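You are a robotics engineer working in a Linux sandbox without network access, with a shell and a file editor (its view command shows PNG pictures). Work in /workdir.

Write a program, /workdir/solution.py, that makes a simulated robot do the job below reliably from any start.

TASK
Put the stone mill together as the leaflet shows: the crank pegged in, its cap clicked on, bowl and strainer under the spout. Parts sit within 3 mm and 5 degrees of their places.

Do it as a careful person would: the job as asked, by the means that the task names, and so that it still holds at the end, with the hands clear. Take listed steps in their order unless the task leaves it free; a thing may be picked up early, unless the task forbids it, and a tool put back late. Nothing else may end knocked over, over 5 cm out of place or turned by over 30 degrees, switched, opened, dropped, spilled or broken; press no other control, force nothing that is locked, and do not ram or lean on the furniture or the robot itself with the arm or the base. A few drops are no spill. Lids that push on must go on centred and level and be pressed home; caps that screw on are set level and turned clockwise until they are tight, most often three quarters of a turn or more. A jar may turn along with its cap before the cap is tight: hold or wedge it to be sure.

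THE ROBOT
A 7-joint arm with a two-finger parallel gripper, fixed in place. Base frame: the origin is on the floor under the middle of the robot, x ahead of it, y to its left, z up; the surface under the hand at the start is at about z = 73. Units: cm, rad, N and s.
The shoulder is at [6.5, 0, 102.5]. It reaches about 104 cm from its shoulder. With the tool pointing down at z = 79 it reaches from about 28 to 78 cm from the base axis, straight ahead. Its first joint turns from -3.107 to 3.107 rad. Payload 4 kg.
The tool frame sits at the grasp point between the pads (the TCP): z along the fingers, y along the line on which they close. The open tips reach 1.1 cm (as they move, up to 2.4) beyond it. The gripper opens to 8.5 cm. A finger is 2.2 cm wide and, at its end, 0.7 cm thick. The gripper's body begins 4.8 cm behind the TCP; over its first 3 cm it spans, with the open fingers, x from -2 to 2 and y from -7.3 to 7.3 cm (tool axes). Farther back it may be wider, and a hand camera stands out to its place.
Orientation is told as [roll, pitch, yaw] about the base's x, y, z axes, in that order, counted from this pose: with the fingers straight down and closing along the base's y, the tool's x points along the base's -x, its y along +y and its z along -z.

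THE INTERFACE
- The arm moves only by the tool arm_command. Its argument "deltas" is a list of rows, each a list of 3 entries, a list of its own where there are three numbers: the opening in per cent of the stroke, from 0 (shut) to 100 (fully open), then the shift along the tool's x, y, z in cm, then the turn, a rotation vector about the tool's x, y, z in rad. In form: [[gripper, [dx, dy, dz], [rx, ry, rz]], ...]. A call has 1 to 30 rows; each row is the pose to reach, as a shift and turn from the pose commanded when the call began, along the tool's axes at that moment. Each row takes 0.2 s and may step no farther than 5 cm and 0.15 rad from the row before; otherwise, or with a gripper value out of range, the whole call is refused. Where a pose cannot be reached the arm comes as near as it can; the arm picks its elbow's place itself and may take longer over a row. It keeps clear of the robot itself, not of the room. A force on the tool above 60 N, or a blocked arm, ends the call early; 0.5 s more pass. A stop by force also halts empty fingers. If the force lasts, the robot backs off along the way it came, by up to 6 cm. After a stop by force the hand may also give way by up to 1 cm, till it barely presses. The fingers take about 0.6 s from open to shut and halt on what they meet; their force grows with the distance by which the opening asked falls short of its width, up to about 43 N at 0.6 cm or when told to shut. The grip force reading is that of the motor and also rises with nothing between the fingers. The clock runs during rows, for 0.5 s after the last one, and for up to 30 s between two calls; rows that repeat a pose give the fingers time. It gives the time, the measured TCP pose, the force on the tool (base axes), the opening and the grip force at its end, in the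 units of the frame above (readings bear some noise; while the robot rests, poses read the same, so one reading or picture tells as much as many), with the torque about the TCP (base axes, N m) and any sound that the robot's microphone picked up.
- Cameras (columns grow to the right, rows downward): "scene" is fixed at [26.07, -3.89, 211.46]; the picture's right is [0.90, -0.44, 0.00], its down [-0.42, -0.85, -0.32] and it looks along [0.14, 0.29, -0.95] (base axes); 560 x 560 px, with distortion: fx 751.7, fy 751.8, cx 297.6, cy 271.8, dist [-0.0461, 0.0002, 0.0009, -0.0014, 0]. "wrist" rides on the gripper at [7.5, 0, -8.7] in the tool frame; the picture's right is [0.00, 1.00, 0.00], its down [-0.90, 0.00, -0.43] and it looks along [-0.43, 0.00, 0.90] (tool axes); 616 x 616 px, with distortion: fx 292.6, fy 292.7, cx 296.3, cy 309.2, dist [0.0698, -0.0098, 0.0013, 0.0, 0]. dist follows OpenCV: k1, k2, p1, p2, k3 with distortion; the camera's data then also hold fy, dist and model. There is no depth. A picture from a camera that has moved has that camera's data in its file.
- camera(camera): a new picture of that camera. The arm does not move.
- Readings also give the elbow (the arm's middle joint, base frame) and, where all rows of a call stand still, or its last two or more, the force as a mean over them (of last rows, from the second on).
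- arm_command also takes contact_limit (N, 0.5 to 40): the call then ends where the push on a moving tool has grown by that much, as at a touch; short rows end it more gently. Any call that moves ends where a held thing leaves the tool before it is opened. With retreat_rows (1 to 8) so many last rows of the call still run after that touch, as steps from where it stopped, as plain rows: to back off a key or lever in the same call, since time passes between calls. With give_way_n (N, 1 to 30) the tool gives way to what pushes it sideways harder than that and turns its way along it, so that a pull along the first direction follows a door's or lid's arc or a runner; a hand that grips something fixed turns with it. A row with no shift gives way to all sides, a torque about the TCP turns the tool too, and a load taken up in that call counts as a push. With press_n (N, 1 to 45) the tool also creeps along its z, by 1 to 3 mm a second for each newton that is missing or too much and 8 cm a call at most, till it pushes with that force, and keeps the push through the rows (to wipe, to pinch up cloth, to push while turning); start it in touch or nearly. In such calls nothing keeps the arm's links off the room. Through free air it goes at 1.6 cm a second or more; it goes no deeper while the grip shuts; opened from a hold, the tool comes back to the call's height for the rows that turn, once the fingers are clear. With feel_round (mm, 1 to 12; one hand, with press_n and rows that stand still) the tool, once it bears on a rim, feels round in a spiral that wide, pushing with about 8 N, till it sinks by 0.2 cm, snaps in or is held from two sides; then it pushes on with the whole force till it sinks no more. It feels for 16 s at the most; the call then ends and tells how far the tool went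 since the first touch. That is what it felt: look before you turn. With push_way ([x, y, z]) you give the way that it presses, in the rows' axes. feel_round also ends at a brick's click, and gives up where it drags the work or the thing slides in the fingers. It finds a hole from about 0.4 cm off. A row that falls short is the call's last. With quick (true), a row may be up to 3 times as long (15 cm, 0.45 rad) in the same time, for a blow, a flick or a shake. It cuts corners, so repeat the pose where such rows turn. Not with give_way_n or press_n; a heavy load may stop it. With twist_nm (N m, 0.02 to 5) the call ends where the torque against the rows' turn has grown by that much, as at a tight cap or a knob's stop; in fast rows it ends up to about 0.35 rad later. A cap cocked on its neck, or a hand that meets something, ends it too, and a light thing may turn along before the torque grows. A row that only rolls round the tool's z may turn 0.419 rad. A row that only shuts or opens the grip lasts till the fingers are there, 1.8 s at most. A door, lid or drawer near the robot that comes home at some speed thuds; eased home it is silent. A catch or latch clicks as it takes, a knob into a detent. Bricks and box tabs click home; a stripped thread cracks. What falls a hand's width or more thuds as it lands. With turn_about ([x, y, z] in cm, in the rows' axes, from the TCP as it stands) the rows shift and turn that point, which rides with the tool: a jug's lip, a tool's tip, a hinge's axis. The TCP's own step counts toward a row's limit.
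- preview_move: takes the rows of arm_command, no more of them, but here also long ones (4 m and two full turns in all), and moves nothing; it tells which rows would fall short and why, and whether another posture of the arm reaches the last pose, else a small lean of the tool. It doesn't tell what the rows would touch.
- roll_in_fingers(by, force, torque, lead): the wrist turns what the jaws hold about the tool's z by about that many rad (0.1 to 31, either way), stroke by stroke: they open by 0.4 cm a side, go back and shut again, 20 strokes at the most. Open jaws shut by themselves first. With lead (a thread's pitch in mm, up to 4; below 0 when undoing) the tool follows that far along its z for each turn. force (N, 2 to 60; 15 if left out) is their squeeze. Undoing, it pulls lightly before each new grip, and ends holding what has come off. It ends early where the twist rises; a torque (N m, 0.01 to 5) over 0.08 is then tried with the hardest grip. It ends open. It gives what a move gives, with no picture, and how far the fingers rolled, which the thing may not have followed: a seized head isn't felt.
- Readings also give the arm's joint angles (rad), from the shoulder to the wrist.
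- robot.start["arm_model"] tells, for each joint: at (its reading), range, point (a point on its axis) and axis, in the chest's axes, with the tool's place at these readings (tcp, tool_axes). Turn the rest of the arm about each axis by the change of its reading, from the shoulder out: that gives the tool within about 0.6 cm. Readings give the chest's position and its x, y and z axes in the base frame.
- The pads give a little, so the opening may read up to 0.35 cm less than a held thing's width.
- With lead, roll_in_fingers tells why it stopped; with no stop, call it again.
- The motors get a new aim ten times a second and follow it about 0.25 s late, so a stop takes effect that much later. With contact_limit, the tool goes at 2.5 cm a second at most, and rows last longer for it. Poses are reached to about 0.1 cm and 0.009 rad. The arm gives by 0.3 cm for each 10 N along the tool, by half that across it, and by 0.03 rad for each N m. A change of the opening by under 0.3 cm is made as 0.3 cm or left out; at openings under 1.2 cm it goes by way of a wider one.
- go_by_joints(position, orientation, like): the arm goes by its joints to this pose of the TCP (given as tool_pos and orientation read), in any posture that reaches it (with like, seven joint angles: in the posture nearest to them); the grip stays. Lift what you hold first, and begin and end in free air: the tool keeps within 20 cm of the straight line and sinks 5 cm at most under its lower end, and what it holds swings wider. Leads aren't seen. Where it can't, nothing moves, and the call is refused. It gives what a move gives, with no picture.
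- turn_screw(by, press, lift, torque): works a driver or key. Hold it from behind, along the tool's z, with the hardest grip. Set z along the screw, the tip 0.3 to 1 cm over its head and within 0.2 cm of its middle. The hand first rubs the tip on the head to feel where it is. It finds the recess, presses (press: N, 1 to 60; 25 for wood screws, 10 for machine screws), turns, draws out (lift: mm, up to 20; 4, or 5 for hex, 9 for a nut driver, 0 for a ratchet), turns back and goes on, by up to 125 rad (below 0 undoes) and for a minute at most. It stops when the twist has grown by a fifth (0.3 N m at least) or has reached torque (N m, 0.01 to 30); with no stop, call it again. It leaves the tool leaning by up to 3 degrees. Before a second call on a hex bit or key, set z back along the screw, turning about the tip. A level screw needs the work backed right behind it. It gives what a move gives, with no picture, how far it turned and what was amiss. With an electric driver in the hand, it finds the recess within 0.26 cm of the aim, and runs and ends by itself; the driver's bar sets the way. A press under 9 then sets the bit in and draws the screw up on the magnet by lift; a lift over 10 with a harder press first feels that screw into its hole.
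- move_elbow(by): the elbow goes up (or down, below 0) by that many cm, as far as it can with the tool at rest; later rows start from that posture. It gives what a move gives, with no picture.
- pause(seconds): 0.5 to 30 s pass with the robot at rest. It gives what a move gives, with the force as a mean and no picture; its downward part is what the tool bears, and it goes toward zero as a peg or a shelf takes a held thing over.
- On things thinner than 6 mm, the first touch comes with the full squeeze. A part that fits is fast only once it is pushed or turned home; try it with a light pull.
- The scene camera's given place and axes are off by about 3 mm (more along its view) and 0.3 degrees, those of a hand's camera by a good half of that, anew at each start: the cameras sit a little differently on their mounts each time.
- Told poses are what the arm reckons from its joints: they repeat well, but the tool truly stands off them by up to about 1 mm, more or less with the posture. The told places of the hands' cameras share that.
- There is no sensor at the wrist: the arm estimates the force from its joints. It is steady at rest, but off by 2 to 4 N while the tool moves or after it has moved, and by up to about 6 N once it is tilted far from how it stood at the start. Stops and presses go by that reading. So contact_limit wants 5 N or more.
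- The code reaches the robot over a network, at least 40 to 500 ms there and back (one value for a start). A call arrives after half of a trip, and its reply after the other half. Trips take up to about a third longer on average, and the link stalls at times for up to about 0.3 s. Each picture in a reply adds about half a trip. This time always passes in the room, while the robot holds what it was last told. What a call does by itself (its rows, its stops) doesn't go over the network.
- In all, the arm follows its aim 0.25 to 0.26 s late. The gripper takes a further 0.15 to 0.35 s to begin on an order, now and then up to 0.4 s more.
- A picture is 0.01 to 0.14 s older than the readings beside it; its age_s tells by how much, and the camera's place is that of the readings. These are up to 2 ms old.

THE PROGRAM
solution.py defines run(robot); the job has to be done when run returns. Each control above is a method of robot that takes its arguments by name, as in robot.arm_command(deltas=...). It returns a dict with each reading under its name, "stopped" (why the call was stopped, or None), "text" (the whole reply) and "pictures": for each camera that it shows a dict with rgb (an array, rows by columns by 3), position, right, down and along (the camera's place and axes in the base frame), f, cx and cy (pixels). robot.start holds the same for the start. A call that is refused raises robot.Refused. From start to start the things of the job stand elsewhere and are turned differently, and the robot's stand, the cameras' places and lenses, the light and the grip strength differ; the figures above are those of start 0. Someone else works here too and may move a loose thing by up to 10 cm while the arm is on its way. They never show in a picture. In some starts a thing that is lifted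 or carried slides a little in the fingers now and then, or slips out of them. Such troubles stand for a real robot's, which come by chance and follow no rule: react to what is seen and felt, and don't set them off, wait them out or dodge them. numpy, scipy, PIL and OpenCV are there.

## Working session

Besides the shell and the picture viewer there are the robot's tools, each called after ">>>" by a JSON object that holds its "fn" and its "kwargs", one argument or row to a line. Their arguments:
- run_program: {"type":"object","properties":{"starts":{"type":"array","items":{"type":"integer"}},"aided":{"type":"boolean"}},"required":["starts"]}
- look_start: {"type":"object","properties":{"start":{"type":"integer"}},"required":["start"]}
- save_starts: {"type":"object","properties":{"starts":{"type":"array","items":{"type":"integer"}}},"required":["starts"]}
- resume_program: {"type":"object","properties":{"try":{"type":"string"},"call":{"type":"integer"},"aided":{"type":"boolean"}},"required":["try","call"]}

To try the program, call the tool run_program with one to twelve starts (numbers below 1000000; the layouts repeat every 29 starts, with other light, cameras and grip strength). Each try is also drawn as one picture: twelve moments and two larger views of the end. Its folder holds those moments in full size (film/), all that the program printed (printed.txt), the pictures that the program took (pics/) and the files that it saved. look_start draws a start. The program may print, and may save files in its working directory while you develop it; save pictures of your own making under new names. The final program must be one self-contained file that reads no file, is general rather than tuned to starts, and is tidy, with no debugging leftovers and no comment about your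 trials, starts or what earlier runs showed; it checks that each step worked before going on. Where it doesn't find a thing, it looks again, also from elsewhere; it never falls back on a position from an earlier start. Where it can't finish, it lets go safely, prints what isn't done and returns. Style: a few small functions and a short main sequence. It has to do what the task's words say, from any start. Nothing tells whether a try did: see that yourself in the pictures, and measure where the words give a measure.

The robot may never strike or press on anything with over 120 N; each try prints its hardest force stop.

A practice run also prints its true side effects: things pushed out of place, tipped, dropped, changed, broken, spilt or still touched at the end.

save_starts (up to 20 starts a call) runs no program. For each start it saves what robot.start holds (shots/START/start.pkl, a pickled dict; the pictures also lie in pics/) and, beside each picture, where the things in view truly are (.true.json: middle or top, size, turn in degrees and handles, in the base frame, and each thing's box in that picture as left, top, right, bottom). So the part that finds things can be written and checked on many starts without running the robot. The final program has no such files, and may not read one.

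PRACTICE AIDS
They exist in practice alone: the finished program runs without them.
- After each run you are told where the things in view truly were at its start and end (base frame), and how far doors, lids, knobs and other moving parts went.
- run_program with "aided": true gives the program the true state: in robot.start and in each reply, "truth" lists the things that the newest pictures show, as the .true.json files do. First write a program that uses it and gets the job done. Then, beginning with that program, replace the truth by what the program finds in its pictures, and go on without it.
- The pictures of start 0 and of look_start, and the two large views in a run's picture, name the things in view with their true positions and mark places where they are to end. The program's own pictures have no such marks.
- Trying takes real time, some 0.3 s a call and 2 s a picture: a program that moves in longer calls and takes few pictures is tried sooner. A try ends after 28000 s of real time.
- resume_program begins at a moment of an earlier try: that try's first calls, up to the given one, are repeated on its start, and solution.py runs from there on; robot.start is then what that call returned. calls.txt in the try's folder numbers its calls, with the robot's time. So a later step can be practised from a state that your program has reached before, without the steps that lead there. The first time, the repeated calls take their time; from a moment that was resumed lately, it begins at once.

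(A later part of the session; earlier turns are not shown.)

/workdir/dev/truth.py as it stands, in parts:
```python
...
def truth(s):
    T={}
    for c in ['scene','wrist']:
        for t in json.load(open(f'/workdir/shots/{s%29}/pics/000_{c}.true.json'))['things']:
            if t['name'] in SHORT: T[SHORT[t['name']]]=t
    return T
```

View /workdir/pics/a.png

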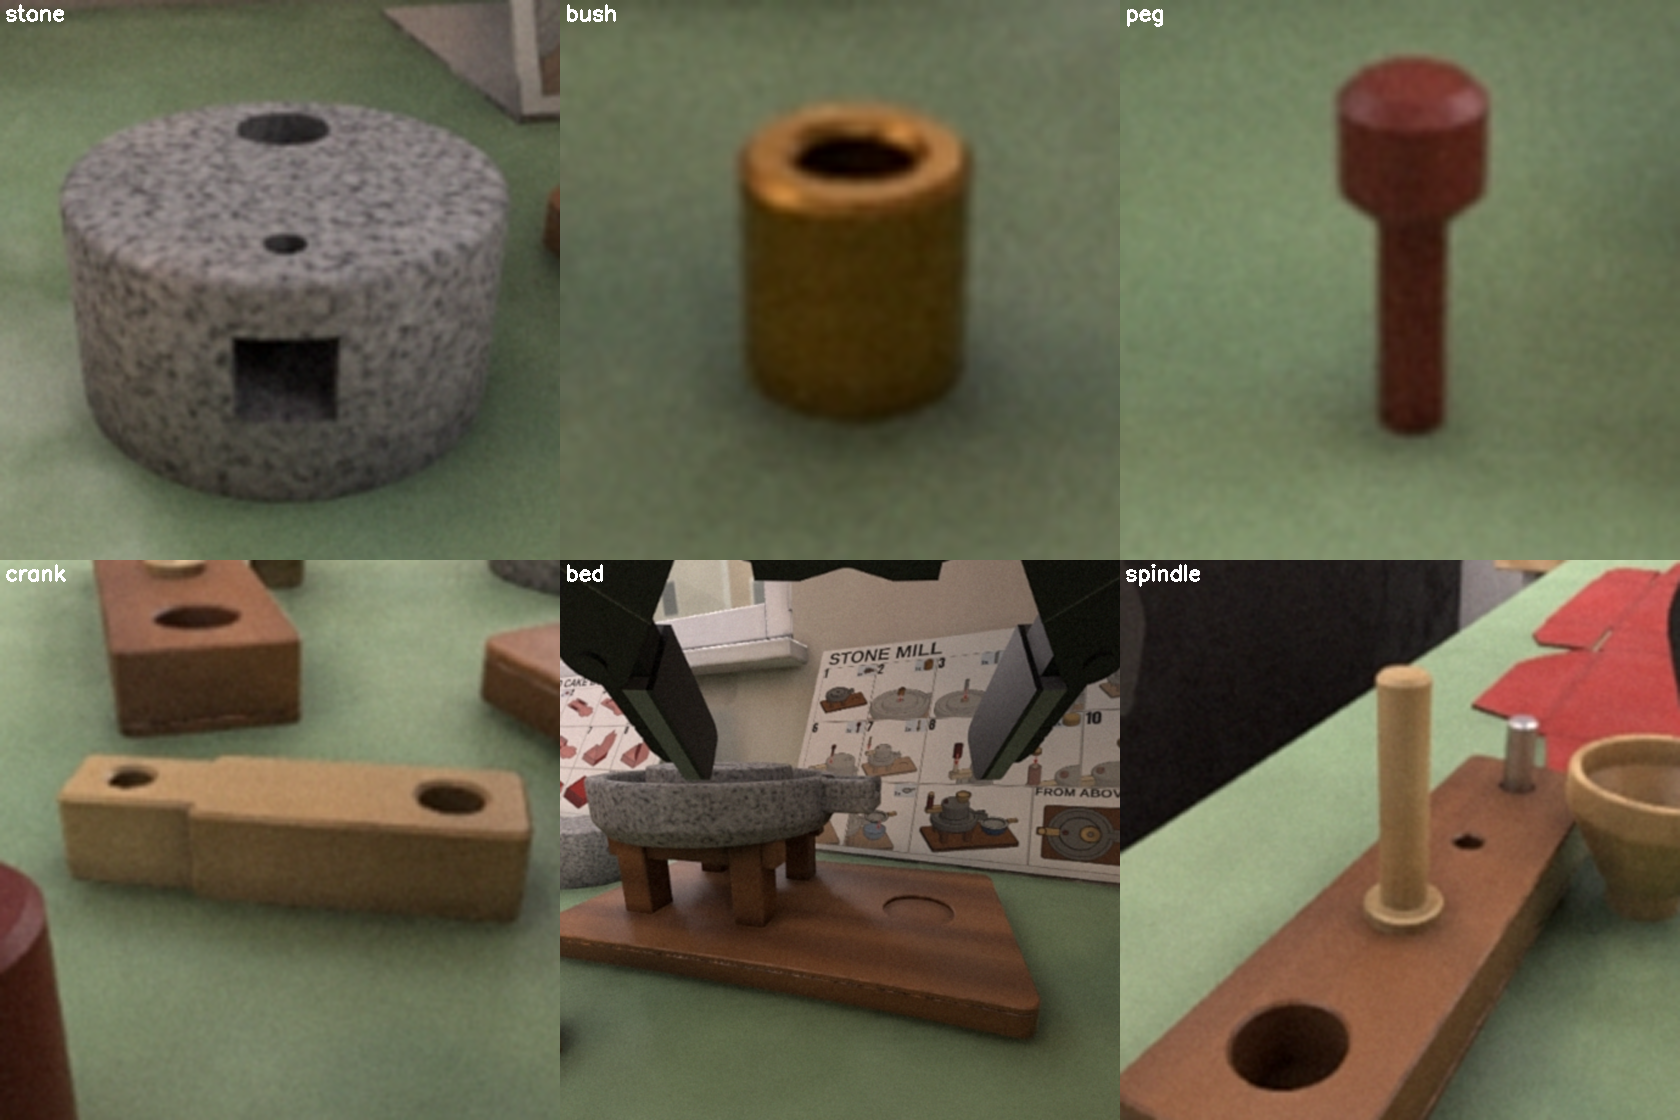

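View /workdir/pics/b.png

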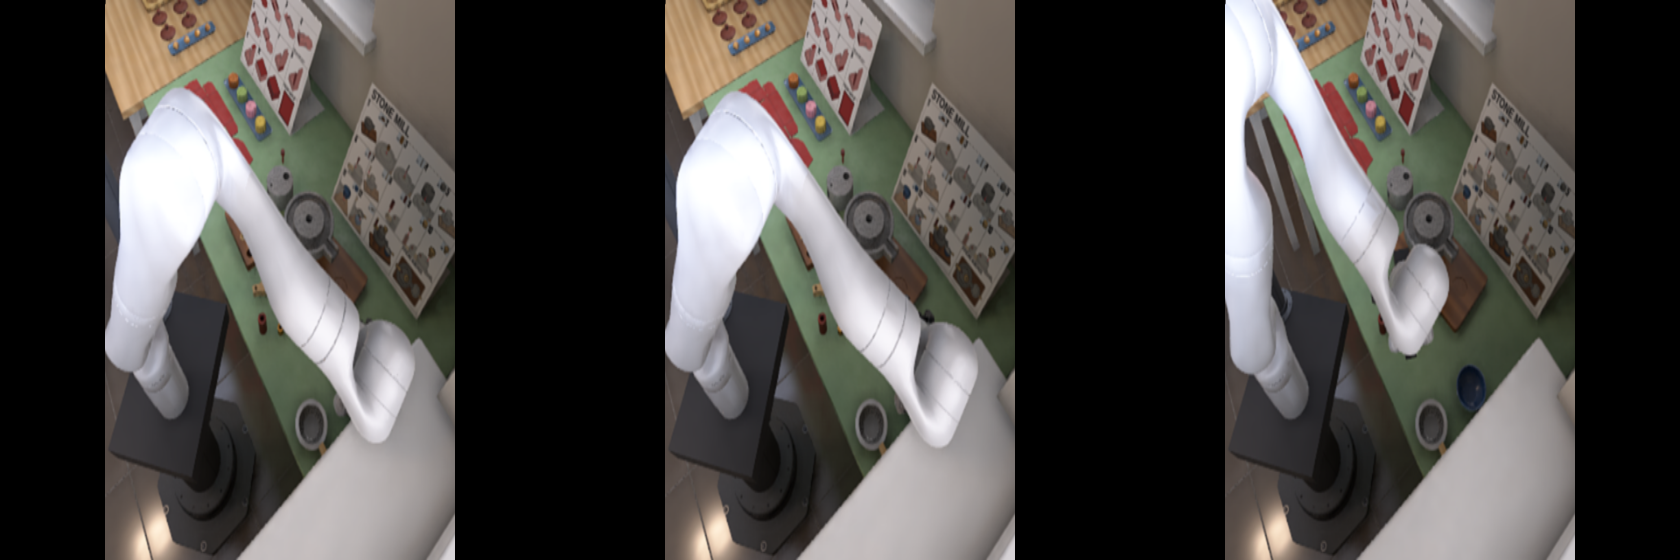

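```bash
cd /workdir; cat > dev/cam.py <<'EOF'
import numpy as np, cv2, pickle
def K(p): return np.array([[p['f'],0,p['cx']],[0,p['fy'],p['cy']],[0,0,1]])
def axes(p): return np.array([p['right'],p['down'],p['along']])
def proj(p,P):
    P=np.asarray(P,float); c=(P-p['position'])@axes(p).T
    x=c[...,0]/c[...,2]; y=c[...,1]/c[...,2]; k1,k2,p1,p2,k3=p['dist']; r=x*x+y*y; s=1+k1*r+k2*r*r
    return np.stack([p['f']*(x*s+2*p1*x*y+p2*(r+2*x*x))+p['cx'],p['fy']*(y*s+p1*(r+2*y*y)+2*p2*x*y)+p['cy']],-1)
def ray(p,uv):
    n=cv2.undistortPoints(np.array(uv,float).reshape(-1,1,2),K(p),np.array(p['dist'])).reshape(-1,2)
    return np.c_[n,np.ones(len(n))]@axes(p)
def onz(p,uv,z):
    d=ray(p,uv); return p['position']+d*((z-p['position'][2])/d[:,2:])
def start(s): return pickle.load(open(f'/workdir/shots/{s}/start.pkl','rb'))
def rect(p,z,o,ex,ey,w,h,res):
    X,Y=np.meshgrid(np.arange(w)*res,np.arange(h)*res)
    P=np.array([o[0],o[1],z])+X[...,None]*np.array(ex)+Y[...,None]*np.array(ey)
    uv=proj(p,P).astype('f4'); return cv2.remap(p['rgb'],uv[...,0],uv[...,1],cv2.INTER_CUBIC)
EOF
python3 - <<'EOF'
import sys; sys.path.insert(0,'/workdir/dev')
from cam import *; from truth import *
# table corners by eye: (back right, front right)
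C={1:[(700-560,82),(990-560,129)],2:[(1434-1120,85),(1669-1120,227)],4:[(822-560,694-560),(1090-560,787-560)],9:[(276,706-560),(540,798-560)],18:[(250,136),(510,235)],21:[(237,668-560),(470,763-560)],24:[(153,103),(428,146)],28:[(803-560,725-560),(996-560,776-560)],8:[(1407-1120,162),(1627-1120,250)],13:[(905-560,118),(1110-560,190)],14:[(1393-1120,171),(1636-1120,248)],17:[(1330-1120,712-560),(1609-1120,773-560)]}
F={}
for s,c in C.items():
    p=start(s)['pictures']['scene']; q=onz(p,c,73); d=q[0]-q[1]; L=np.linalg.norm(d); ey=d/L; ex=np.array([ey[1],-ey[0],0])
    F[s]=(q[1],ex,ey)
    T=truth(s); loc=lambda v:np.round([(np.array(v)-q[1])@ex,(np.array(v)-q[1])@ey],0)
    print(s,q[1].round(1),round(L,1),round(np.degrees(np.arctan2(ex[1],ex[0])),1),'robot',loc([6,0,0]),{k:loc(T[k]['centre']).tolist() for k in ['bed','strainer','bowl','leaflet'] if k in T})
# sill corner, top front, triangulated in the table frame
S={18:(461,34),14:(1588-1120,20),17:(1553-1120,600-560),8:(1601-1120,36)}
A=np.zeros((3,3));b=np.zeros(3)
for s,uv in S.items():
    p=start(s)['pictures']['scene']; o,ex,ey=F[s]; M=np.array([ex,ey,[0,0,1]]); d=M@ray(p,[uv])[0]; d/=np.linalg.norm(d); e=M@(p['position']-o*[1,1,0]); N=np.eye(3)-np.outer(d,d); A+=N; b+=N@e
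print(np.linalg.solve(A,b))
ims=[]
for s in [0,3,10,16]:
    im=rect(start(s)['pictures']['scene'],73,[110,100],[0,-1,0],[-1,0,0],560,480,.25)[:,:,::-1].copy(); ims.append(im)
cv2.imwrite('/workdir/pics/a.png',np.vstack([np.hstack(ims[:2]),np.hstack(ims[2:])]))
EOF
```

```text
1 [62.4 -9.2 73. ] 70.1 -44.1 robot [-47. -33.] {'bed': [-49.0, 32.0], 'strainer': [-22.0, 8.0], 'bowl': [-24.0, 34.0]}
2 [ 37.8 -53.8  73. ] 69.8 -90.4 robot [-54. -32.] {'bed': [-40.0, 31.0], 'strainer': [-20.0, 11.0], 'bowl': [-15.0, 34.0]}
4 [ 67.2 -14.6  73. ] 72.0 -46.9 robot [-52. -35.] {'bed': [-47.0, 27.0], 'strainer': [-20.0, 13.0], 'bowl': [-20.0, 32.0]}
9 [60.2 -7.8 73. ] 69.5 -45.4 robot [-44. -33.] {'bed': [-48.0, 32.0], 'strainer': [-12.0, 13.0], 'bowl': [-23.0, 31.0]}
18 [53.7 -8.  73. ] 69.1 -45.3 robot [-39. -28.] {'bed': [-49.0, 34.0], 'strainer': [-20.0, 14.0], 'bowl': [-19.0, 39.0]}
21 [ 65.9 -11.9  73. ] 71.4 -44.0 robot [-51. -33.] {'bed': [-45.0, 32.0], 'strainer': [-31.0, 8.0], 'bowl': [-11.0, 28.0]}
24 [ 63.6 -15.9  73. ] 69.8 -43.4 robot [-53. -28.] {'bed': [-49.0, 33.0], 'strainer': [-17.0, 20.0], 'bowl': [-15.0, 37.0]}
28 [ 65.6 -19.7  73. ] 58.7 -46.2 robot [-55. -29.] {'bed': [-47.0, 28.0], 'strainer': [-16.0, 8.0], 'bowl': [-23.0, 31.0]}
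8 [ 31.8 -41.1  73. ] 61.7 -87.6 robot [-42. -24.] {'bed': [-48.0, 21.0], 'strainer': [-16.0, 2.0], 'bowl': [-20.0, 34.0]}
13 [ 85.  -21.5  73. ] 52.9 -33.7 robot [-78. -26.] {'bed': [-53.0, 26.0], 'strainer': [-40.0, 1.0], 'bowl': [-25.0, 12.0]}
14 [ 62.7 -23.5  73. ] 67.4 -42.8 robot [-58. -21.] {'bed': [-52.0, 36.0], 'strainer': [-21.0, 12.0], 'bowl': [-14.0, 27.0], 'leaflet': [-35.0, 59.0]}
17 [ 58.7 -13.1  73. ] 69.6 -44.3 robot [-47. -27.] {'bed': [-46.0, 32.0], 'strainer': [-18.0, 13.0], 'bowl': [-21.0, 36.0]}
[ -0.8800951   16.32488804 114.24380316]
```

View /workdir/pics/a.png

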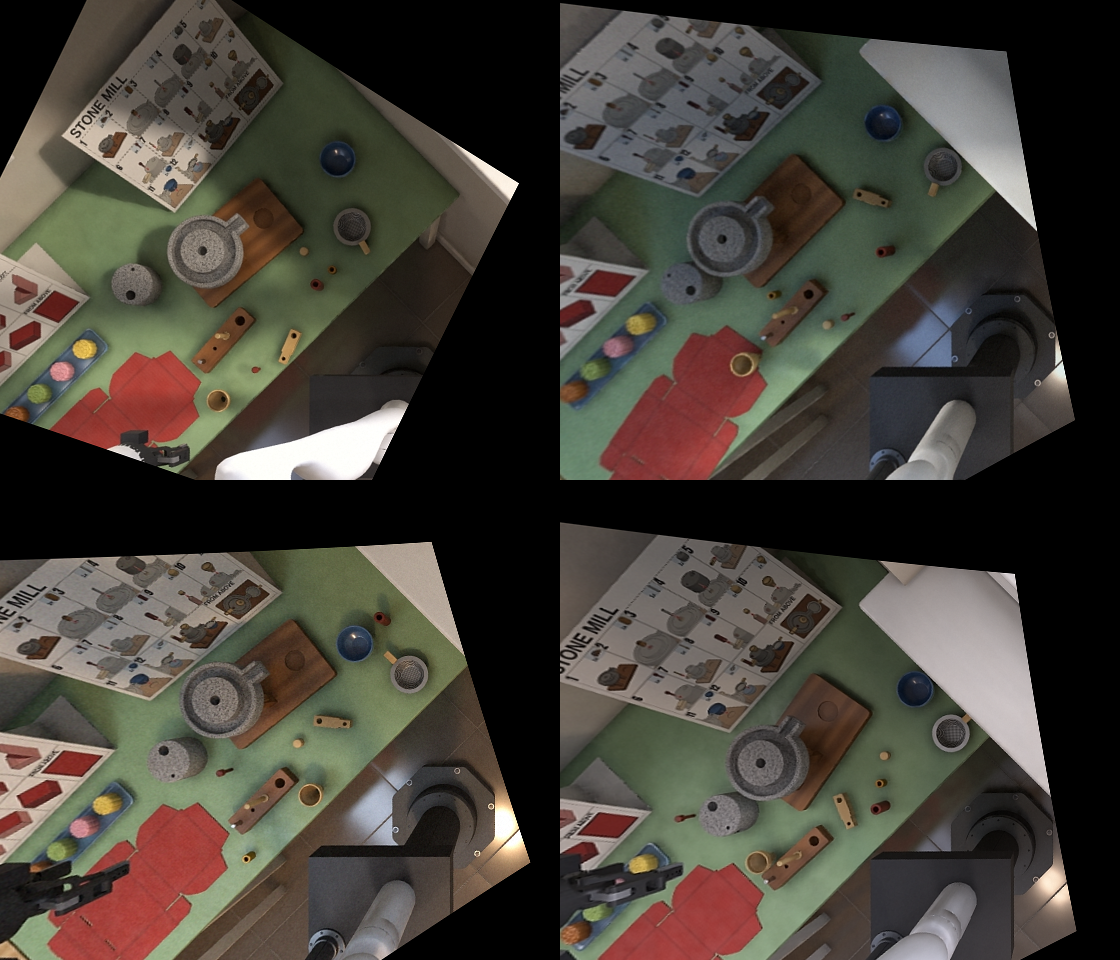

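```bash
cd /workdir; cat > dev/vis0.py <<'EOF'
import numpy as np, cv2, pickle
from scipy.spatial.transform import Rotation as Rot
from scipy import ndimage
from cam import *
def ring(r,z,x=0.,y=0.,n=48):
    a=np.arange(n)*2*np.pi/n; return np.c_[x+r*np.cos(a),y+r*np.sin(a),np.full(n,z)]
def lathe(*prof,x=0.): return np.vstack([ring(r,z,x) for r,z in prof])
def slab(x0,x1,half,z0,z1,r=0.1,b=0.0):
    return np.vstack([ring(r-bb,z,x,y,12) for x in (x0+r,x1-r) for y in (r-half,half-r) for z,bb in ((z0,b),(z0+b,0),(z1-b,0),(z1,b))])
def rz(a): return Rot.from_euler('z',a).as_matrix()
def draw(p,pieces,pos,R,zoom,half,centre=None,size=560,flip=False):
    c=proj(p,pos if centre is None else centre); M=np.array([[zoom,0,size/2-c[0]*zoom],[0,zoom,size/2-c[1]*zoom]])
    im=cv2.warpAffine(p['rgb'][:,:,::-1],M,(size,size),flags=cv2.INTER_CUBIC)
    im=np.clip(im*1.25,0,255).astype('u1')
    for q in pieces:
        uv=proj(p,q@R.T+pos)*zoom+M[:,2]; h=cv2.convexHull(uv.astype('f4'))[:,0]
        for a,b in zip(h,np.roll(h,-1,0)):
            n=max(1,int(np.linalg.norm(a-b)/7))
            for k in range(n): cv2.circle(im,tuple(np.round(a+(b-a)*k/n).astype(int)),1,(255,0,255),-1)
    return im[::-1,::-1].copy() if flip else im
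EOF
cat > dev/ov.py <<'EOF'
import sys; sys.path.insert(0,'/workdir/dev')
from vis0 import *; from truth import *
V4=pickle.load(open('runs/004_start14/views.pkl','rb')); V5=pickle.load(open('runs/005_start16/views.pkl','rb'))
def grid(p,z,c,yaw,w,h,res,vertical=False):
    ex=rz(yaw)[:,0]; ey=-rz(yaw)[:,1] if not vertical else np.array([0,0,-1.])
    o=np.array([c[0],c[1],z])-ex*w/2-ey*h/2
    im=rect(p,o[2],o,ex,ey,int(w/res),int(h/res),res)[:,:,::-1].copy(); im=np.clip(im*1.3,0,255).astype('u1')
    for x in np.arange(-int(w/2),w/2):
        for y in np.arange(-int(h/2),h/2):
            cv2.drawMarker(im,(int(round((x+w/2)/res)),int(round((y+h/2)/res))),(0,255,255) if x==0 or y==0 else (255,0,255),0,5)
    return im
if __name__=='__main__':
    T=truth(14); U=truth(16); r=np.radians
    a=grid(V4['arm_obl'],74.9,T['crank']['centre'],r(-100),11,5,.02)
    b=grid(V4['strainer_top'],75.9,T['strainer']['centre'],r(58),14,11,.025)
    c=grid(V4['stone_top'],78.4,T['stone']['centre'],r(-121),11,11,.02)
    d=grid(V4['bed_top'],84.8,T['bed']['centre'],r(-43),32,20,.03)
    f=np.array(U['stone']['centre'])-4.9*rz(r(36))[:,0]
    e=grid(V5['stone'],76,f,r(36-90),8,7,.02,True)
    out=np.zeros((1230,1680,3),'u1')
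    for im,(y,x) in [(a,(0,0)),(b,(0,560)),(c,(0,1125)),(d,(560,0)),(e,(600,1100))]: out[y:y+im.shape[0],x:x+im.shape[1]]=im
    cv2.imwrite('pics/a.png',out)
EOF
python3 dev/ov.py
```

```text
(no output)
```

View /workdir/pics/a.png

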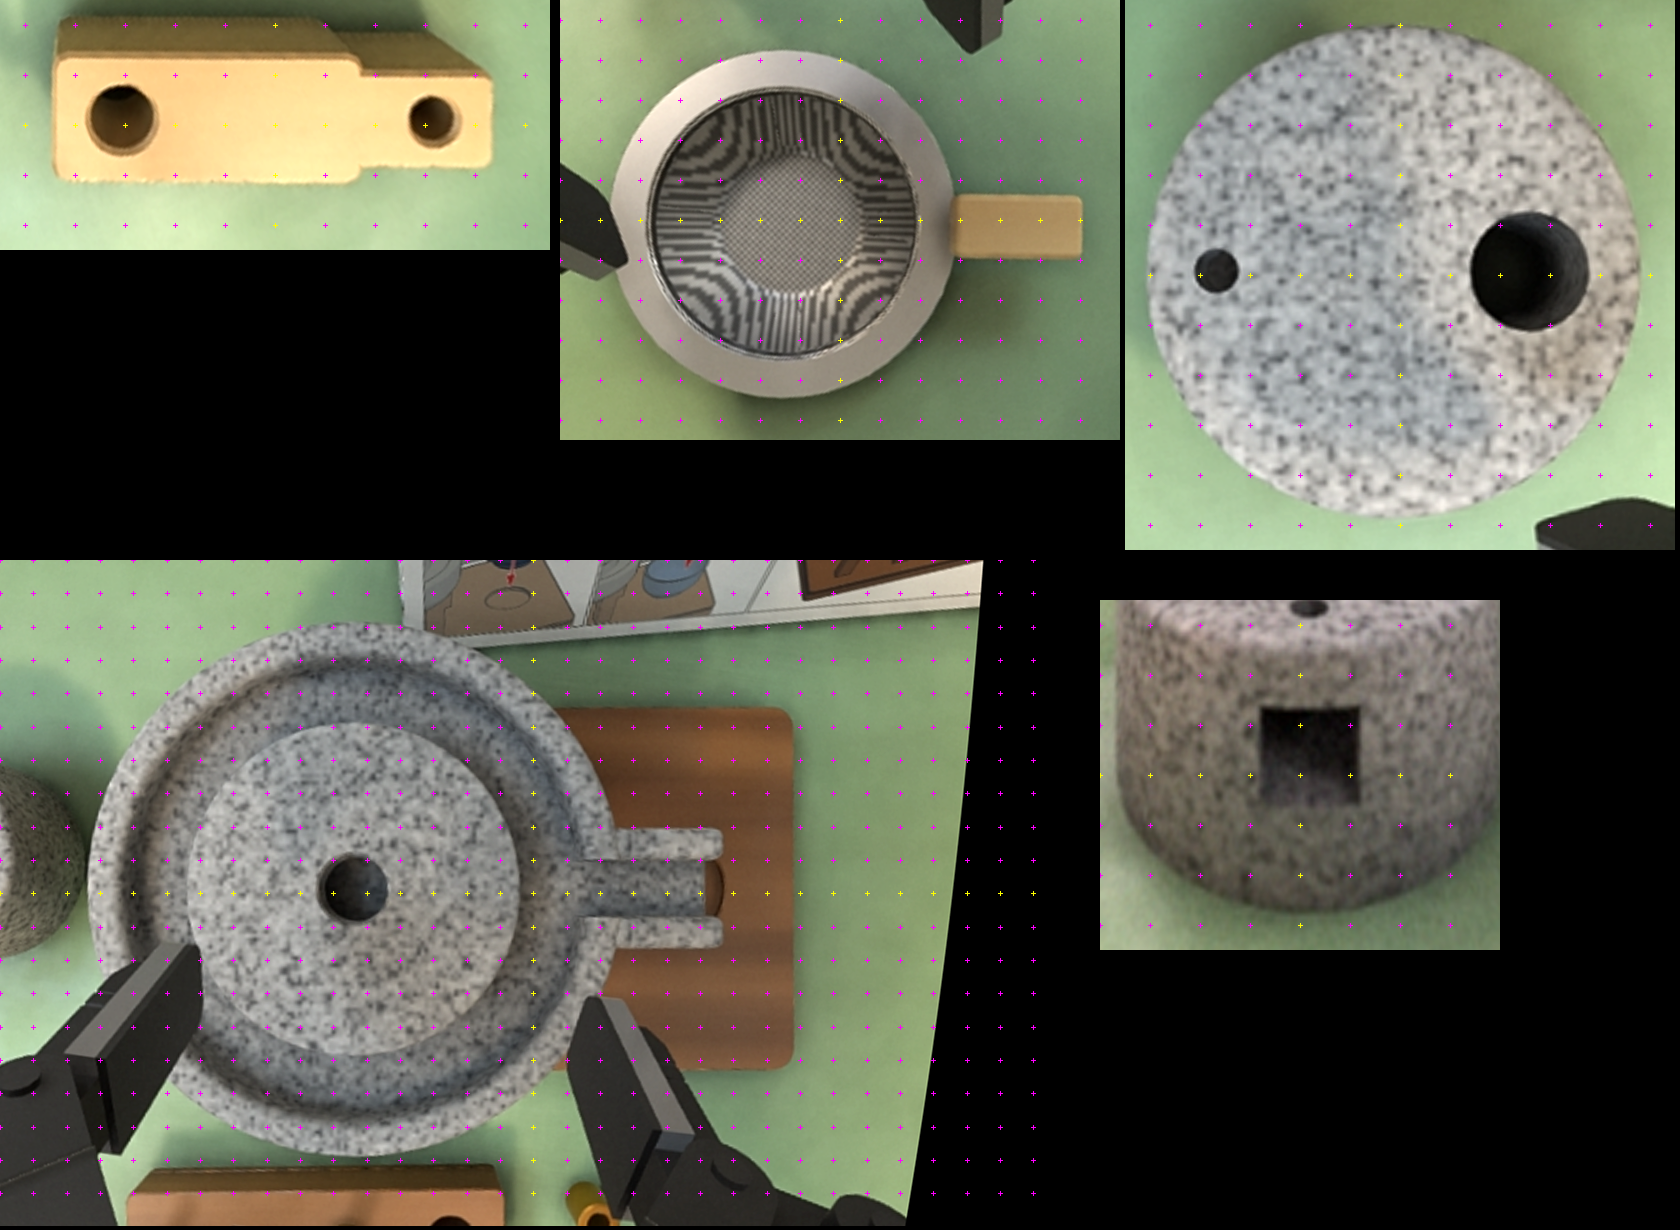

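```bash
cd /workdir; cat > dev/ov2.py <<'EOF'
import sys; sys.path.insert(0,'/workdir/dev')
from ov import *
p=V4['bowl_obl']; tp,tR=p['tool']
def pad(s): return np.array([[x,s*y,z] for x in (-1.1,1.1) for y in (4.265,4.965) for z in (1.1,-2.65)])
ims=[draw(p,[pad(-1),pad(1)],tp,tR,5,0,centre=tp+tR@[0,s*5,-1],size=800) for s in (-1,1)]
cv2.imwrite('pics/a.png',cv2.convertScaleAbs(np.hstack(ims),alpha=1.6))
for s in range(8):
    d=start(s); q=d['pictures']['wrist']; R=Rot.from_euler('xyz',d['orientation']).as_matrix()@np.diag([-1.,1,-1])
    print((R.T@(q['position']-d['tool_pos'])).round(2),(axes(q)@R).round(4).ravel())
for k in list(V4)[:8]:
    q=V4[k]; tp,R=q['tool']; print((R.T@(q['position']-tp)).round(2),(axes(q)@R).round(4).ravel())
EOF
python3 dev/ov2.py
```

```text
[ 7.45 -0.05 -8.83] [ 7.000e-04  1.000e+00 -5.000e-04 -9.032e-01  4.000e-04 -4.291e-01
 -4.291e-01  8.000e-04  9.032e-01]
[ 7.47  0.07 -8.82] [-7.000e-04  1.000e+00 -1.000e-04 -9.027e-01 -7.000e-04 -4.302e-01
 -4.302e-01 -3.000e-04  9.028e-01]
[ 7.48  0.07 -8.86] [ 1.900e-03  1.000e+00  1.100e-03 -9.025e-01  2.200e-03 -4.308e-01
 -4.308e-01 -1.000e-04  9.025e-01]
[ 7.56 -0.01 -8.83] [ 2.100e-03  1.000e+00  6.000e-04 -9.026e-01  2.100e-03 -4.305e-01
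 -4.304e-01  3.000e-04  9.026e-01]
[ 7.44 -0.04 -8.85] [-3.000e-04  1.000e+00  3.000e-04 -9.030e-01 -2.000e-04 -4.296e-01
 -4.296e-01 -4.000e-04  9.030e-01]
[ 7.6  -0.07 -8.86] [ 1.200e-03  1.000e+00 -1.200e-03 -9.038e-01  5.000e-04 -4.279e-01
 -4.279e-01  1.600e-03  9.038e-01]
[ 7.59 -0.02 -8.85] [-1.600e-03  1.000e+00 -1.500e-03 -9.027e-01 -2.100e-03 -4.303e-01
 -4.303e-01  6.000e-04  9.027e-01]
[ 7.51 -0.01 -8.81] [-7.000e-04  1.000e+00 -1.300e-03 -9.024e-01 -1.200e-03 -4.308e-01
 -4.308e-01  8.000e-04  9.024e-01]
[ 7.58 -0.1  -8.78] [ 8.000e-04  1.000e+00  2.400e-03 -9.032e-01  1.700e-03 -4.294e-01
 -4.293e-01 -1.800e-03  9.032e-01]
[ 7.56  0.04 -8.81] [ 2.000e-04  1.000e+00  1.000e-04 -9.032e-01  3.000e-04 -4.293e-01
 -4.293e-01 -0.000e+00  9.032e-01]
[ 7.55 -0.02 -8.78] [-1.200e-03  9.999e-01 -4.000e-04 -9.026e-01 -1.300e-03 -4.303e-01
 -4.304e-01 -3.000e-04  9.026e-01]
[ 7.49 -0.01 -8.84] [-1.0000e-04  1.0001e+00  1.2000e-03 -9.0330e-01  4.0000e-04 -4.2910e-01
 -4.2910e-01 -1.1000e-03  9.0330e-01]
[ 7.6   0.02 -8.8 ] [ 1.000e-04  1.000e+00  1.000e-03 -9.032e-01  5.000e-04 -4.293e-01
 -4.293e-01 -1.000e-03  9.032e-01]
[ 7.53 -0.01 -8.84] [-4.000e-04  1.000e+00  1.400e-03 -9.039e-01  2.000e-04 -4.278e-01
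 -4.279e-01 -1.500e-03  9.039e-01]
[ 7.61  0.03 -8.78] [-8.000e-04  1.000e+00  6.000e-04 -9.028e-01 -5.000e-04 -4.301e-01
 -4.300e-01 -8.000e-04  9.028e-01]
[ 7.61 -0.02 -8.87] [ 1.3000e-03  1.0001e+00  1.6000e-03 -9.0280e-01  1.8000e-03 -4.2990e-01
 -4.2990e-01 -9.0000e-04  9.0290e-01]
```

View /workdir/pics/a.png

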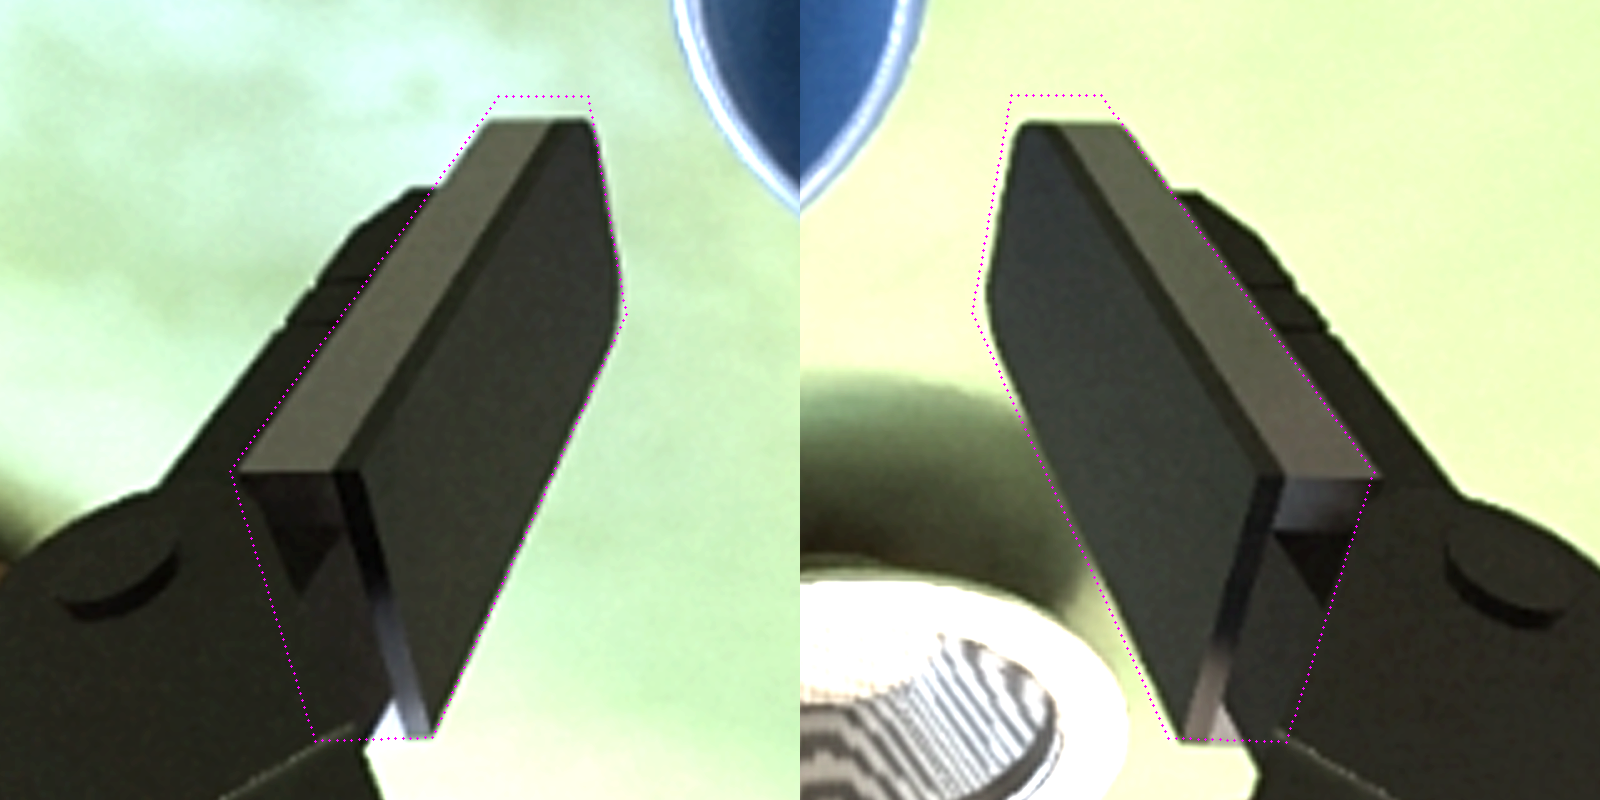

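```bash
cd /workdir; cat > dev/lib.py <<'EOF'
import numpy as np, cv2, pickle, os, time
from scipy import ndimage
from scipy.spatial.transform import Rotation as Rot
np.set_printoptions(precision=3,suppress=True,linewidth=160)
UP=np.array([0,0,1.]); FLIP=np.diag([-1.,1,-1])
CAM_AT=np.array([7.54,0,-8.82]); CAM_AXES=np.array([[0,1,0],[-0.903,0,-0.4297],[-0.4297,0,0.903]])
def unit(v): v=np.asarray(v,float); return v/np.linalg.norm(v,axis=-1,keepdims=True)
def spin(v): return Rot.from_rotvec(v).as_matrix()
def heading(a): return np.array([np.cos(a),np.sin(a),0.])
def wrap(a): return (a+np.pi)%(2*np.pi)-np.pi
class Pose:
    def __init__(s,p,R=np.eye(3)): s.p=np.array(p,float); s.R=np.array(R,float)
    def __call__(s,pts): return np.asarray(pts,float)@s.R.T+s.p
    def __mul__(s,o): return Pose(s(o.p),s.R@o.R)
    def __add__(s,d): return Pose(s.p+d,s.R)
    def inv(s): return Pose(-s.R.T@s.p,s.R.T)
    def nudged(s,d): return Pose(s.p+d[:3],spin(d[3:])@s.R)
    @property
    def yaw(s): return np.arctan2(s.R[1,0],s.R[0,0])
    def __repr__(s): return 'Pose(%s yaw %.1f tilt %.1f)'%(s.p,np.degrees(s.yaw),np.degrees(np.arccos(min(1,abs(s.R[2,2])))))
def upright(p,yaw=0.): return Pose(p,spin(UP*yaw))
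def hand(p,yaw,lean=0.):
    """tool x (camera side) toward yaw; lean>0 points the fingers toward the camera side"""
    return Pose(p,spin(UP*yaw)@np.diag([1.,-1,-1])@spin([0,lean,0]))
def ring(r,z,x=0.,y=0.,n=48):
    a=np.arange(n)*2*np.pi/n; return np.c_[x+r*np.cos(a),y+r*np.sin(a),np.full(n,z)]
def lathe(*prof): return np.vstack([ring(r,z) for r,z in prof])
def slab(x0,x1,half,z0,z1,r=0.15,b=0.1):
    return np.vstack([ring(r-bb,z,x,y,12) for x in (x0+r,x1-r) for y in (r-half,half-r) for z,bb in ((z0,b),(z0+b,0),(z1-b,0),(z1,b))])
class Shape:
    def __init__(s,solids,marks=()): s.solids=list(solids); s.marks=list(marks)
SH=dict(
 bush=Shape([lathe((.9,0),(1,.1),(1,2.1),(.9,2.2))],[ring(.6,2.2)]),
 pin=Shape([lathe((.4,0),(.5,.1),(.5,4.3),(.4,4.4))]),
 stone=Shape([lathe((5,0),(5,5.2),(4.8,5.4))],[ring(1.2,5.4,2.8),ring(.45,5.4,-3.6)]),
 crank=Shape([slab(-4.4,1.75,1.3,0,1.9,.25,.12),slab(1.5,4.4,.95,0,1.9)],[ring(.72,1.9,-3),ring(.52,1.9,3.2)]),
 peg=Shape([lathe((.3,0),(.38,.1),(.38,3)),lathe((.8,3),(.8,4.1),(.62,4.3))]),
 spindle=Shape([lathe((.5,0),(.6,.1),(.6,1.8)),lathe((1,1.8),(1,2.1)),lathe((.6,2.1),(.6,8),(.5,8.1))]),
 grip=Shape([lathe((1.15,0),(1.3,.15),(1.3,4.85),(1.15,5))],[ring(.78,5)]),
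 cap=Shape([lathe((1.1,0),(1.1,1.1),(1,1.35),(.75,1.5))]),
 hopper=Shape([lathe((1.1,0),(1.1,1.2)),lathe((1.4,1.2),(2.7,3.9),(2.7,4.6))],[ring(2.4,4.6)]),
 bowl=Shape([lathe((2.3,0),(4,2),(4.4,4.2))]),
 strainer=Shape([lathe((4.6,2.1)),slab(4.4,7.6,.8,1.9,2.9)],[ring(3.55,2.1)]),
 bed=Shape([slab(-9.6,20.4,8.8,0,1.6,1,.15),lathe((8,8.2),(8,11.4))],[ring(5,11.8),ring(1.03,11.8),ring(2.45,1.6,13.4)]),
)
def pads(w): return [np.array([[x,s*(w/2+y),z+tip_z(w)] for x in (-1.1,1.1) for y in (0,.75) for z in (0,-3.75)]) for s in (-1,1)]
def tip_z(w): return -8.9+np.sqrt(max(0,5.7**2-(w/2-.55)**2))+5.65 if 0 else 1.1+1.3*(1-(w/8.5)**2)
class View:
    def __init__(s,pic,fix=None,width=None):
        s.pic=pic; s.rgb=pic['rgb'].astype('f4')
        s.told=Pose(pic['position'],Rot.from_matrix(np.array([pic['right'],pic['down'],pic['along']]).T).as_matrix())
        s.cam=s.told*fix if fix else s.told
        s.tool=s.told*Pose(CAM_AT,CAM_AXES.T).inv(); s.width=width
        s.f=np.array([pic['f'],pic['fy']]); s.c=np.array([pic['cx'],pic['cy']]); s.dist=np.array(pic['dist'],float)
    def flat(s,P):
        c=(P-s.cam.p)@s.cam.R; return c[...,:2]/np.maximum(c[...,2:],.1)
    def project(s,P):
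        n=s.flat(P); x,y=n[...,0],n[...,1]; k1,k2,p1,p2,_=s.dist; r=np.minimum(x*x+y*y,4); g=1+k1*r+k2*r*r
        return np.stack([x*g+2*p1*x*y+p2*(r+2*x*x),y*g+p1*(r+2*y*y)+2*p2*x*y],-1)*s.f+s.c
    def sample(s,img,uv):
        uv=uv.astype('f4'); return cv2.remap(img,uv[...,0],uv[...,1],cv2.INTER_CUBIC,borderMode=cv2.BORDER_REPLICATE)
def inside(poly,q,margin=0.):
    e=np.roll(poly,-1,0)-poly; n=unit(np.c_[e[:,1],-e[:,0]]+1e-12)
    return ((q@n.T-(poly*n).sum(1)).max(1))<margin
def outline(view,shape,pose,hide=()):
    hulls=[]
    for pts in shape.solids+shape.marks:
        uv=view.flat(pose(pts))*view.f; k=cv2.convexHull(uv.astype('f4'),returnPoints=False)[:,0]; hulls.append((pts[k],uv[k]))
    blinds=[cv2.convexHull((view.flat(h)*view.f).astype('f4'))[:,0].astype(float) for h in hide]
    A,N,I=[],[],[]
    for i,(P,uv) in enumerate(hulls):
        P,uv=np.vstack([P,P[:1]]),np.vstack([uv,uv[:1]])
        s=np.r_[0,np.cumsum(np.linalg.norm(np.diff(uv,axis=0),axis=1))]
        t=np.linspace(0,s[-1],int(np.clip(s[-1]/1.5,16,300)),endpoint=False)
        at=lambda t:np.column_stack([np.interp(t%s[-1],s,c) for c in P.T])
        a=at(t); d=unit(view.project(pose(at(t+1)))-view.project(pose(at(t-1)))); q=view.flat(pose(a))*view.f
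        px=view.project(pose(a)); keep=((px>4)&(px<len(view.rgb)-5)).all(1)
        if i<len(shape.solids):
            for j in range(len(shape.solids)):
                if j!=i: keep&=~inside(hulls[j][1],q,1.)
        for b in blinds: keep&=~inside(b,q,4.)
        A.append(a[keep]); N.append(np.c_[d[:,1],-d[:,0]][keep]); I.append(np.full(keep.sum(),i))
    return np.vstack(A),np.vstack(N),np.concatenate(I)
def edges(view,uv,n,reach):
    t=np.arange(-reach-1.5,reach+1.6,.5)
    prof=view.sample(view.rgb,uv[:,None]+t[:,None]*n[:,None])
    prof=ndimage.gaussian_filter1d(prof,1.5,axis=0)
    g=ndimage.gaussian_filter1d(prof,1.2,axis=1,order=1)*2
    grey=g.mean(2,keepdims=True); e=np.sqrt(grey[...,0]**2+4*((g-grey)**2).sum(2))
    peak=np.zeros_like(e); peak[:,2:-2]=e[:,2:-2]*((e[:,2:-2]>=e[:,1:-3])&(e[:,2:-2]>=e[:,3:-1]))
    k=np.clip((np.sqrt(peak)*np.exp(-.5*(t/reach)**2)).argmax(1),1,len(t)-2); r=np.arange(len(k))
    a,b,c=e[r,k-1],e[r,k],e[r,k+1]
    return t[k]+.25*np.clip((a-c)/(a-2*b+c-1e-6),-1,1),peak[r,k]
def fit(views,shape,pose,slack,reaches=(8,5,3,2,2),hide=None):
    """slack: prior spread of x,y,z (cm) and turns (rad)"""
    slack=np.array(slack,float); basis=np.diag(slack)[slack>0] if slack.ndim==1 else slack; x=np.zeros(len(basis))
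    for reach in reaches:
        J,E,W=[],[],[]; cur=pose.nudged(x@basis)
        for v in views:
            a,n,_=outline(v,shape,cur,hide(v) if hide else ())
            if len(a)<5: continue
            uv=v.project(cur(a)); off,st=edges(v,uv,n,reach)
            J.append(np.column_stack([((v.project(cur.nudged(b*1e-3)(a))-uv)*n).sum(1)*1e3 for b in basis])); E.append(off); W.append(np.minimum(st/6,1)**2)
        if not J: return pose,0.
        J,E,W=np.vstack(J),np.concatenate(E),np.concatenate(W); d=np.zeros(len(x))
        for scale in (reach,reach/2,reach/3,reach/4):
            w=W/(1+((E-J@d)/scale)**2)**2/4
            d=np.linalg.solve((J.T*w)@J+np.eye(len(x)),(J.T*w)@E-x)
        x+=d
    return pose.nudged(x@basis),float(np.mean((W>.3)&(abs(E-J@d)<1)))
def show(view,shape,pose,size=420,hide=()):
    a,n,_=outline(view,shape,pose,hide); uv=view.project(pose(a))
    if not len(uv): return np.zeros((size,size,3),'u1')
    c=(uv.max(0)+uv.min(0))/2; z=min(8,size/((uv.max(0)-uv.min(0)).max()+24))
    M=np.array([[z,0,size/2-c[0]*z],[0,z,size/2-c[1]*z]]); im=cv2.warpAffine(np.clip(view.rgb[:,:,::-1]*1.2,0,255).astype('u1'),M,(size,size),flags=cv2.INTER_CUBIC)
    for q in uv*z+M[:,2]: cv2.circle(im,tuple(np.round(q*8).astype(int)),6,(255,0,255),-1,cv2.LINE_AA,3)
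    return im
def tile(ims,n=4):
    ims=list(ims)+[ims[0]*0]*(-len(ims)%n); return np.vstack([np.hstack(ims[i:i+n]) for i in range(0,len(ims),n)])
class Arm:
    def __init__(s,robot): s.robot=robot; s.opening=100; s.fix=None; s.read(robot.start); s.aim=s.pose; s.log=[]
    def read(s,r):
        s.reply=r; s.pose=Pose(r['tool_pos'],Rot.from_euler('xyz',r['orientation']).as_matrix()@FLIP); s.width=r['grip_width']; s.force=np.array(r['ft_force']); return r
    def follow(s,poses,**kw):
        for i in range(0,len(poses),30):
            part=poses[i:i+30]; steps=[s.aim.inv()*p for p in part]
            r=s.read(s.robot.arm_command(deltas=[[s.opening,list(d.p),list(Rot.from_matrix(d.R).as_rotvec())] for d in steps],**kw))
            short='out of reach' in r['text']
            s.aim=s.pose if r['stopped'] or short or 'press_n' in kw or 'give_way_n' in kw else part[-1]
            if r['stopped'] or short: print('   STOP',r['stopped'],short); return False
        return True
    def move(s,goal,step=4.,hold=1,**kw):
        d=goal.p-s.aim.p; w=Rot.from_matrix(goal.R@s.aim.R.T).as_rotvec()
        n=int(np.ceil(max(1e-3,np.linalg.norm(d)/step,np.linalg.norm(w)/.14)))
        return s.follow([s.aim.nudged(np.r_[d,w]*k/n) for k in range(1,n+1)]+[goal]*hold,**kw)
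    def jump(s,goal):
        az=np.arctan2(goal.p[1],goal.p[0]-6)
        s.read(s.robot.go_by_joints(position=list(goal.p),orientation=list(Rot.from_matrix(goal.R@FLIP).as_euler('xyz')),like=[az,.6,0,1.3,0,1.2,float(wrap(goal.yaw-az))])); s.aim=goal
    def grip(s,w): s.opening=float(np.clip(w/.085,0,100)); s.follow([s.aim]*2); return s.width
    def look(s,cam='wrist'):
        r=s.robot.camera(camera=cam); v=View(r['pictures'][cam],s.fix if cam=='wrist' else None,s.width); v.truth=r.get('truth'); s.log.append((r['pictures'][cam],s.width,s.pose.p,s.pose.R,s.aim.p,s.aim.R,v.truth)); return v
    def say(s,tag): print(tag,'t',s.reply['time_s'],'p',s.pose.p,'lag',s.pose.p-s.aim.p,'F',s.force,'T',s.reply['ft_torque'],'w',s.width,'gf',s.reply['gripper_force'],[l for l in s.reply['text'].split('\n') if l.split(':')[0] not in ('time_s','tool_pos','orientation','ft_force','ft_torque','grip_width','gripper_force','joint angles','elbow','chest position','chest axes',"joints allow a turn about the tool's z of",'truth')])
def thing(v,name):
    return next((t for t in v.truth or [] if t['name']==name),None)
EOF
cat dev/lib.py - > solution.py <<'EOF'
def run(robot):
    A=Arm(robot); ims=[]
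    st=upright([28.2,55,73],np.radians(36)); yaw=st.yaw+np.pi/2
    A.jump(hand([26,50,98],yaw)); A.say('j'); print(A.reply['joint angles'])
    for w in (0,2,4,6,8.5): A.grip(w); A.say('g'); A.look()
    res=[]
    for y in (yaw-np.pi,yaw-np.pi/2,yaw):
        A.move(hand(st([0,0,11]),y)); A.say('m'); v=A.look()
        p,q=fit([v],SH['stone'],st,[.5,.5,0,0,0,.1]); res.append(p.p); print(p,q,v.tool,A.pose); ims.append(show(v,SH['stone'],p))
    c=(res[0]+res[2])/2; st=Pose(c,p.R); print('stone',st)
    w=A.width
    g=hand(st([2.8-.35-w/2,0,5.4+1.1]),st.yaw+np.pi/2)
    A.move(g+UP*.5); A.say('above'); v=A.look()
    A.move(g+UP*-2.6,step=.2,contact_limit=10); A.say('in'); v=A.look()
    print(A.pose.p[2]-g.p[2])
    pickle.dump(A.log,open('log.pkl','wb')); cv2.imwrite('fit.png',tile(ims,3))
    here=A.aim; rows=[]
    A.move(here+st.R[:,0]*.35)
    A.grip(0); A.say('shut'); v=A.look(); print(thing(v,'upper millstone'))
    A.move(A.aim+UP*5,step=.5); A.say('lift'); v=A.look(); print(thing(v,'upper millstone'))
    A.read(robot.pause(seconds=3)); A.say('pause'); v=A.look('scene'); print(thing(v,'upper millstone'))
    pickle.dump(A.log,open('log.pkl','wb'))
EOF
```

```text
(no output)
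```

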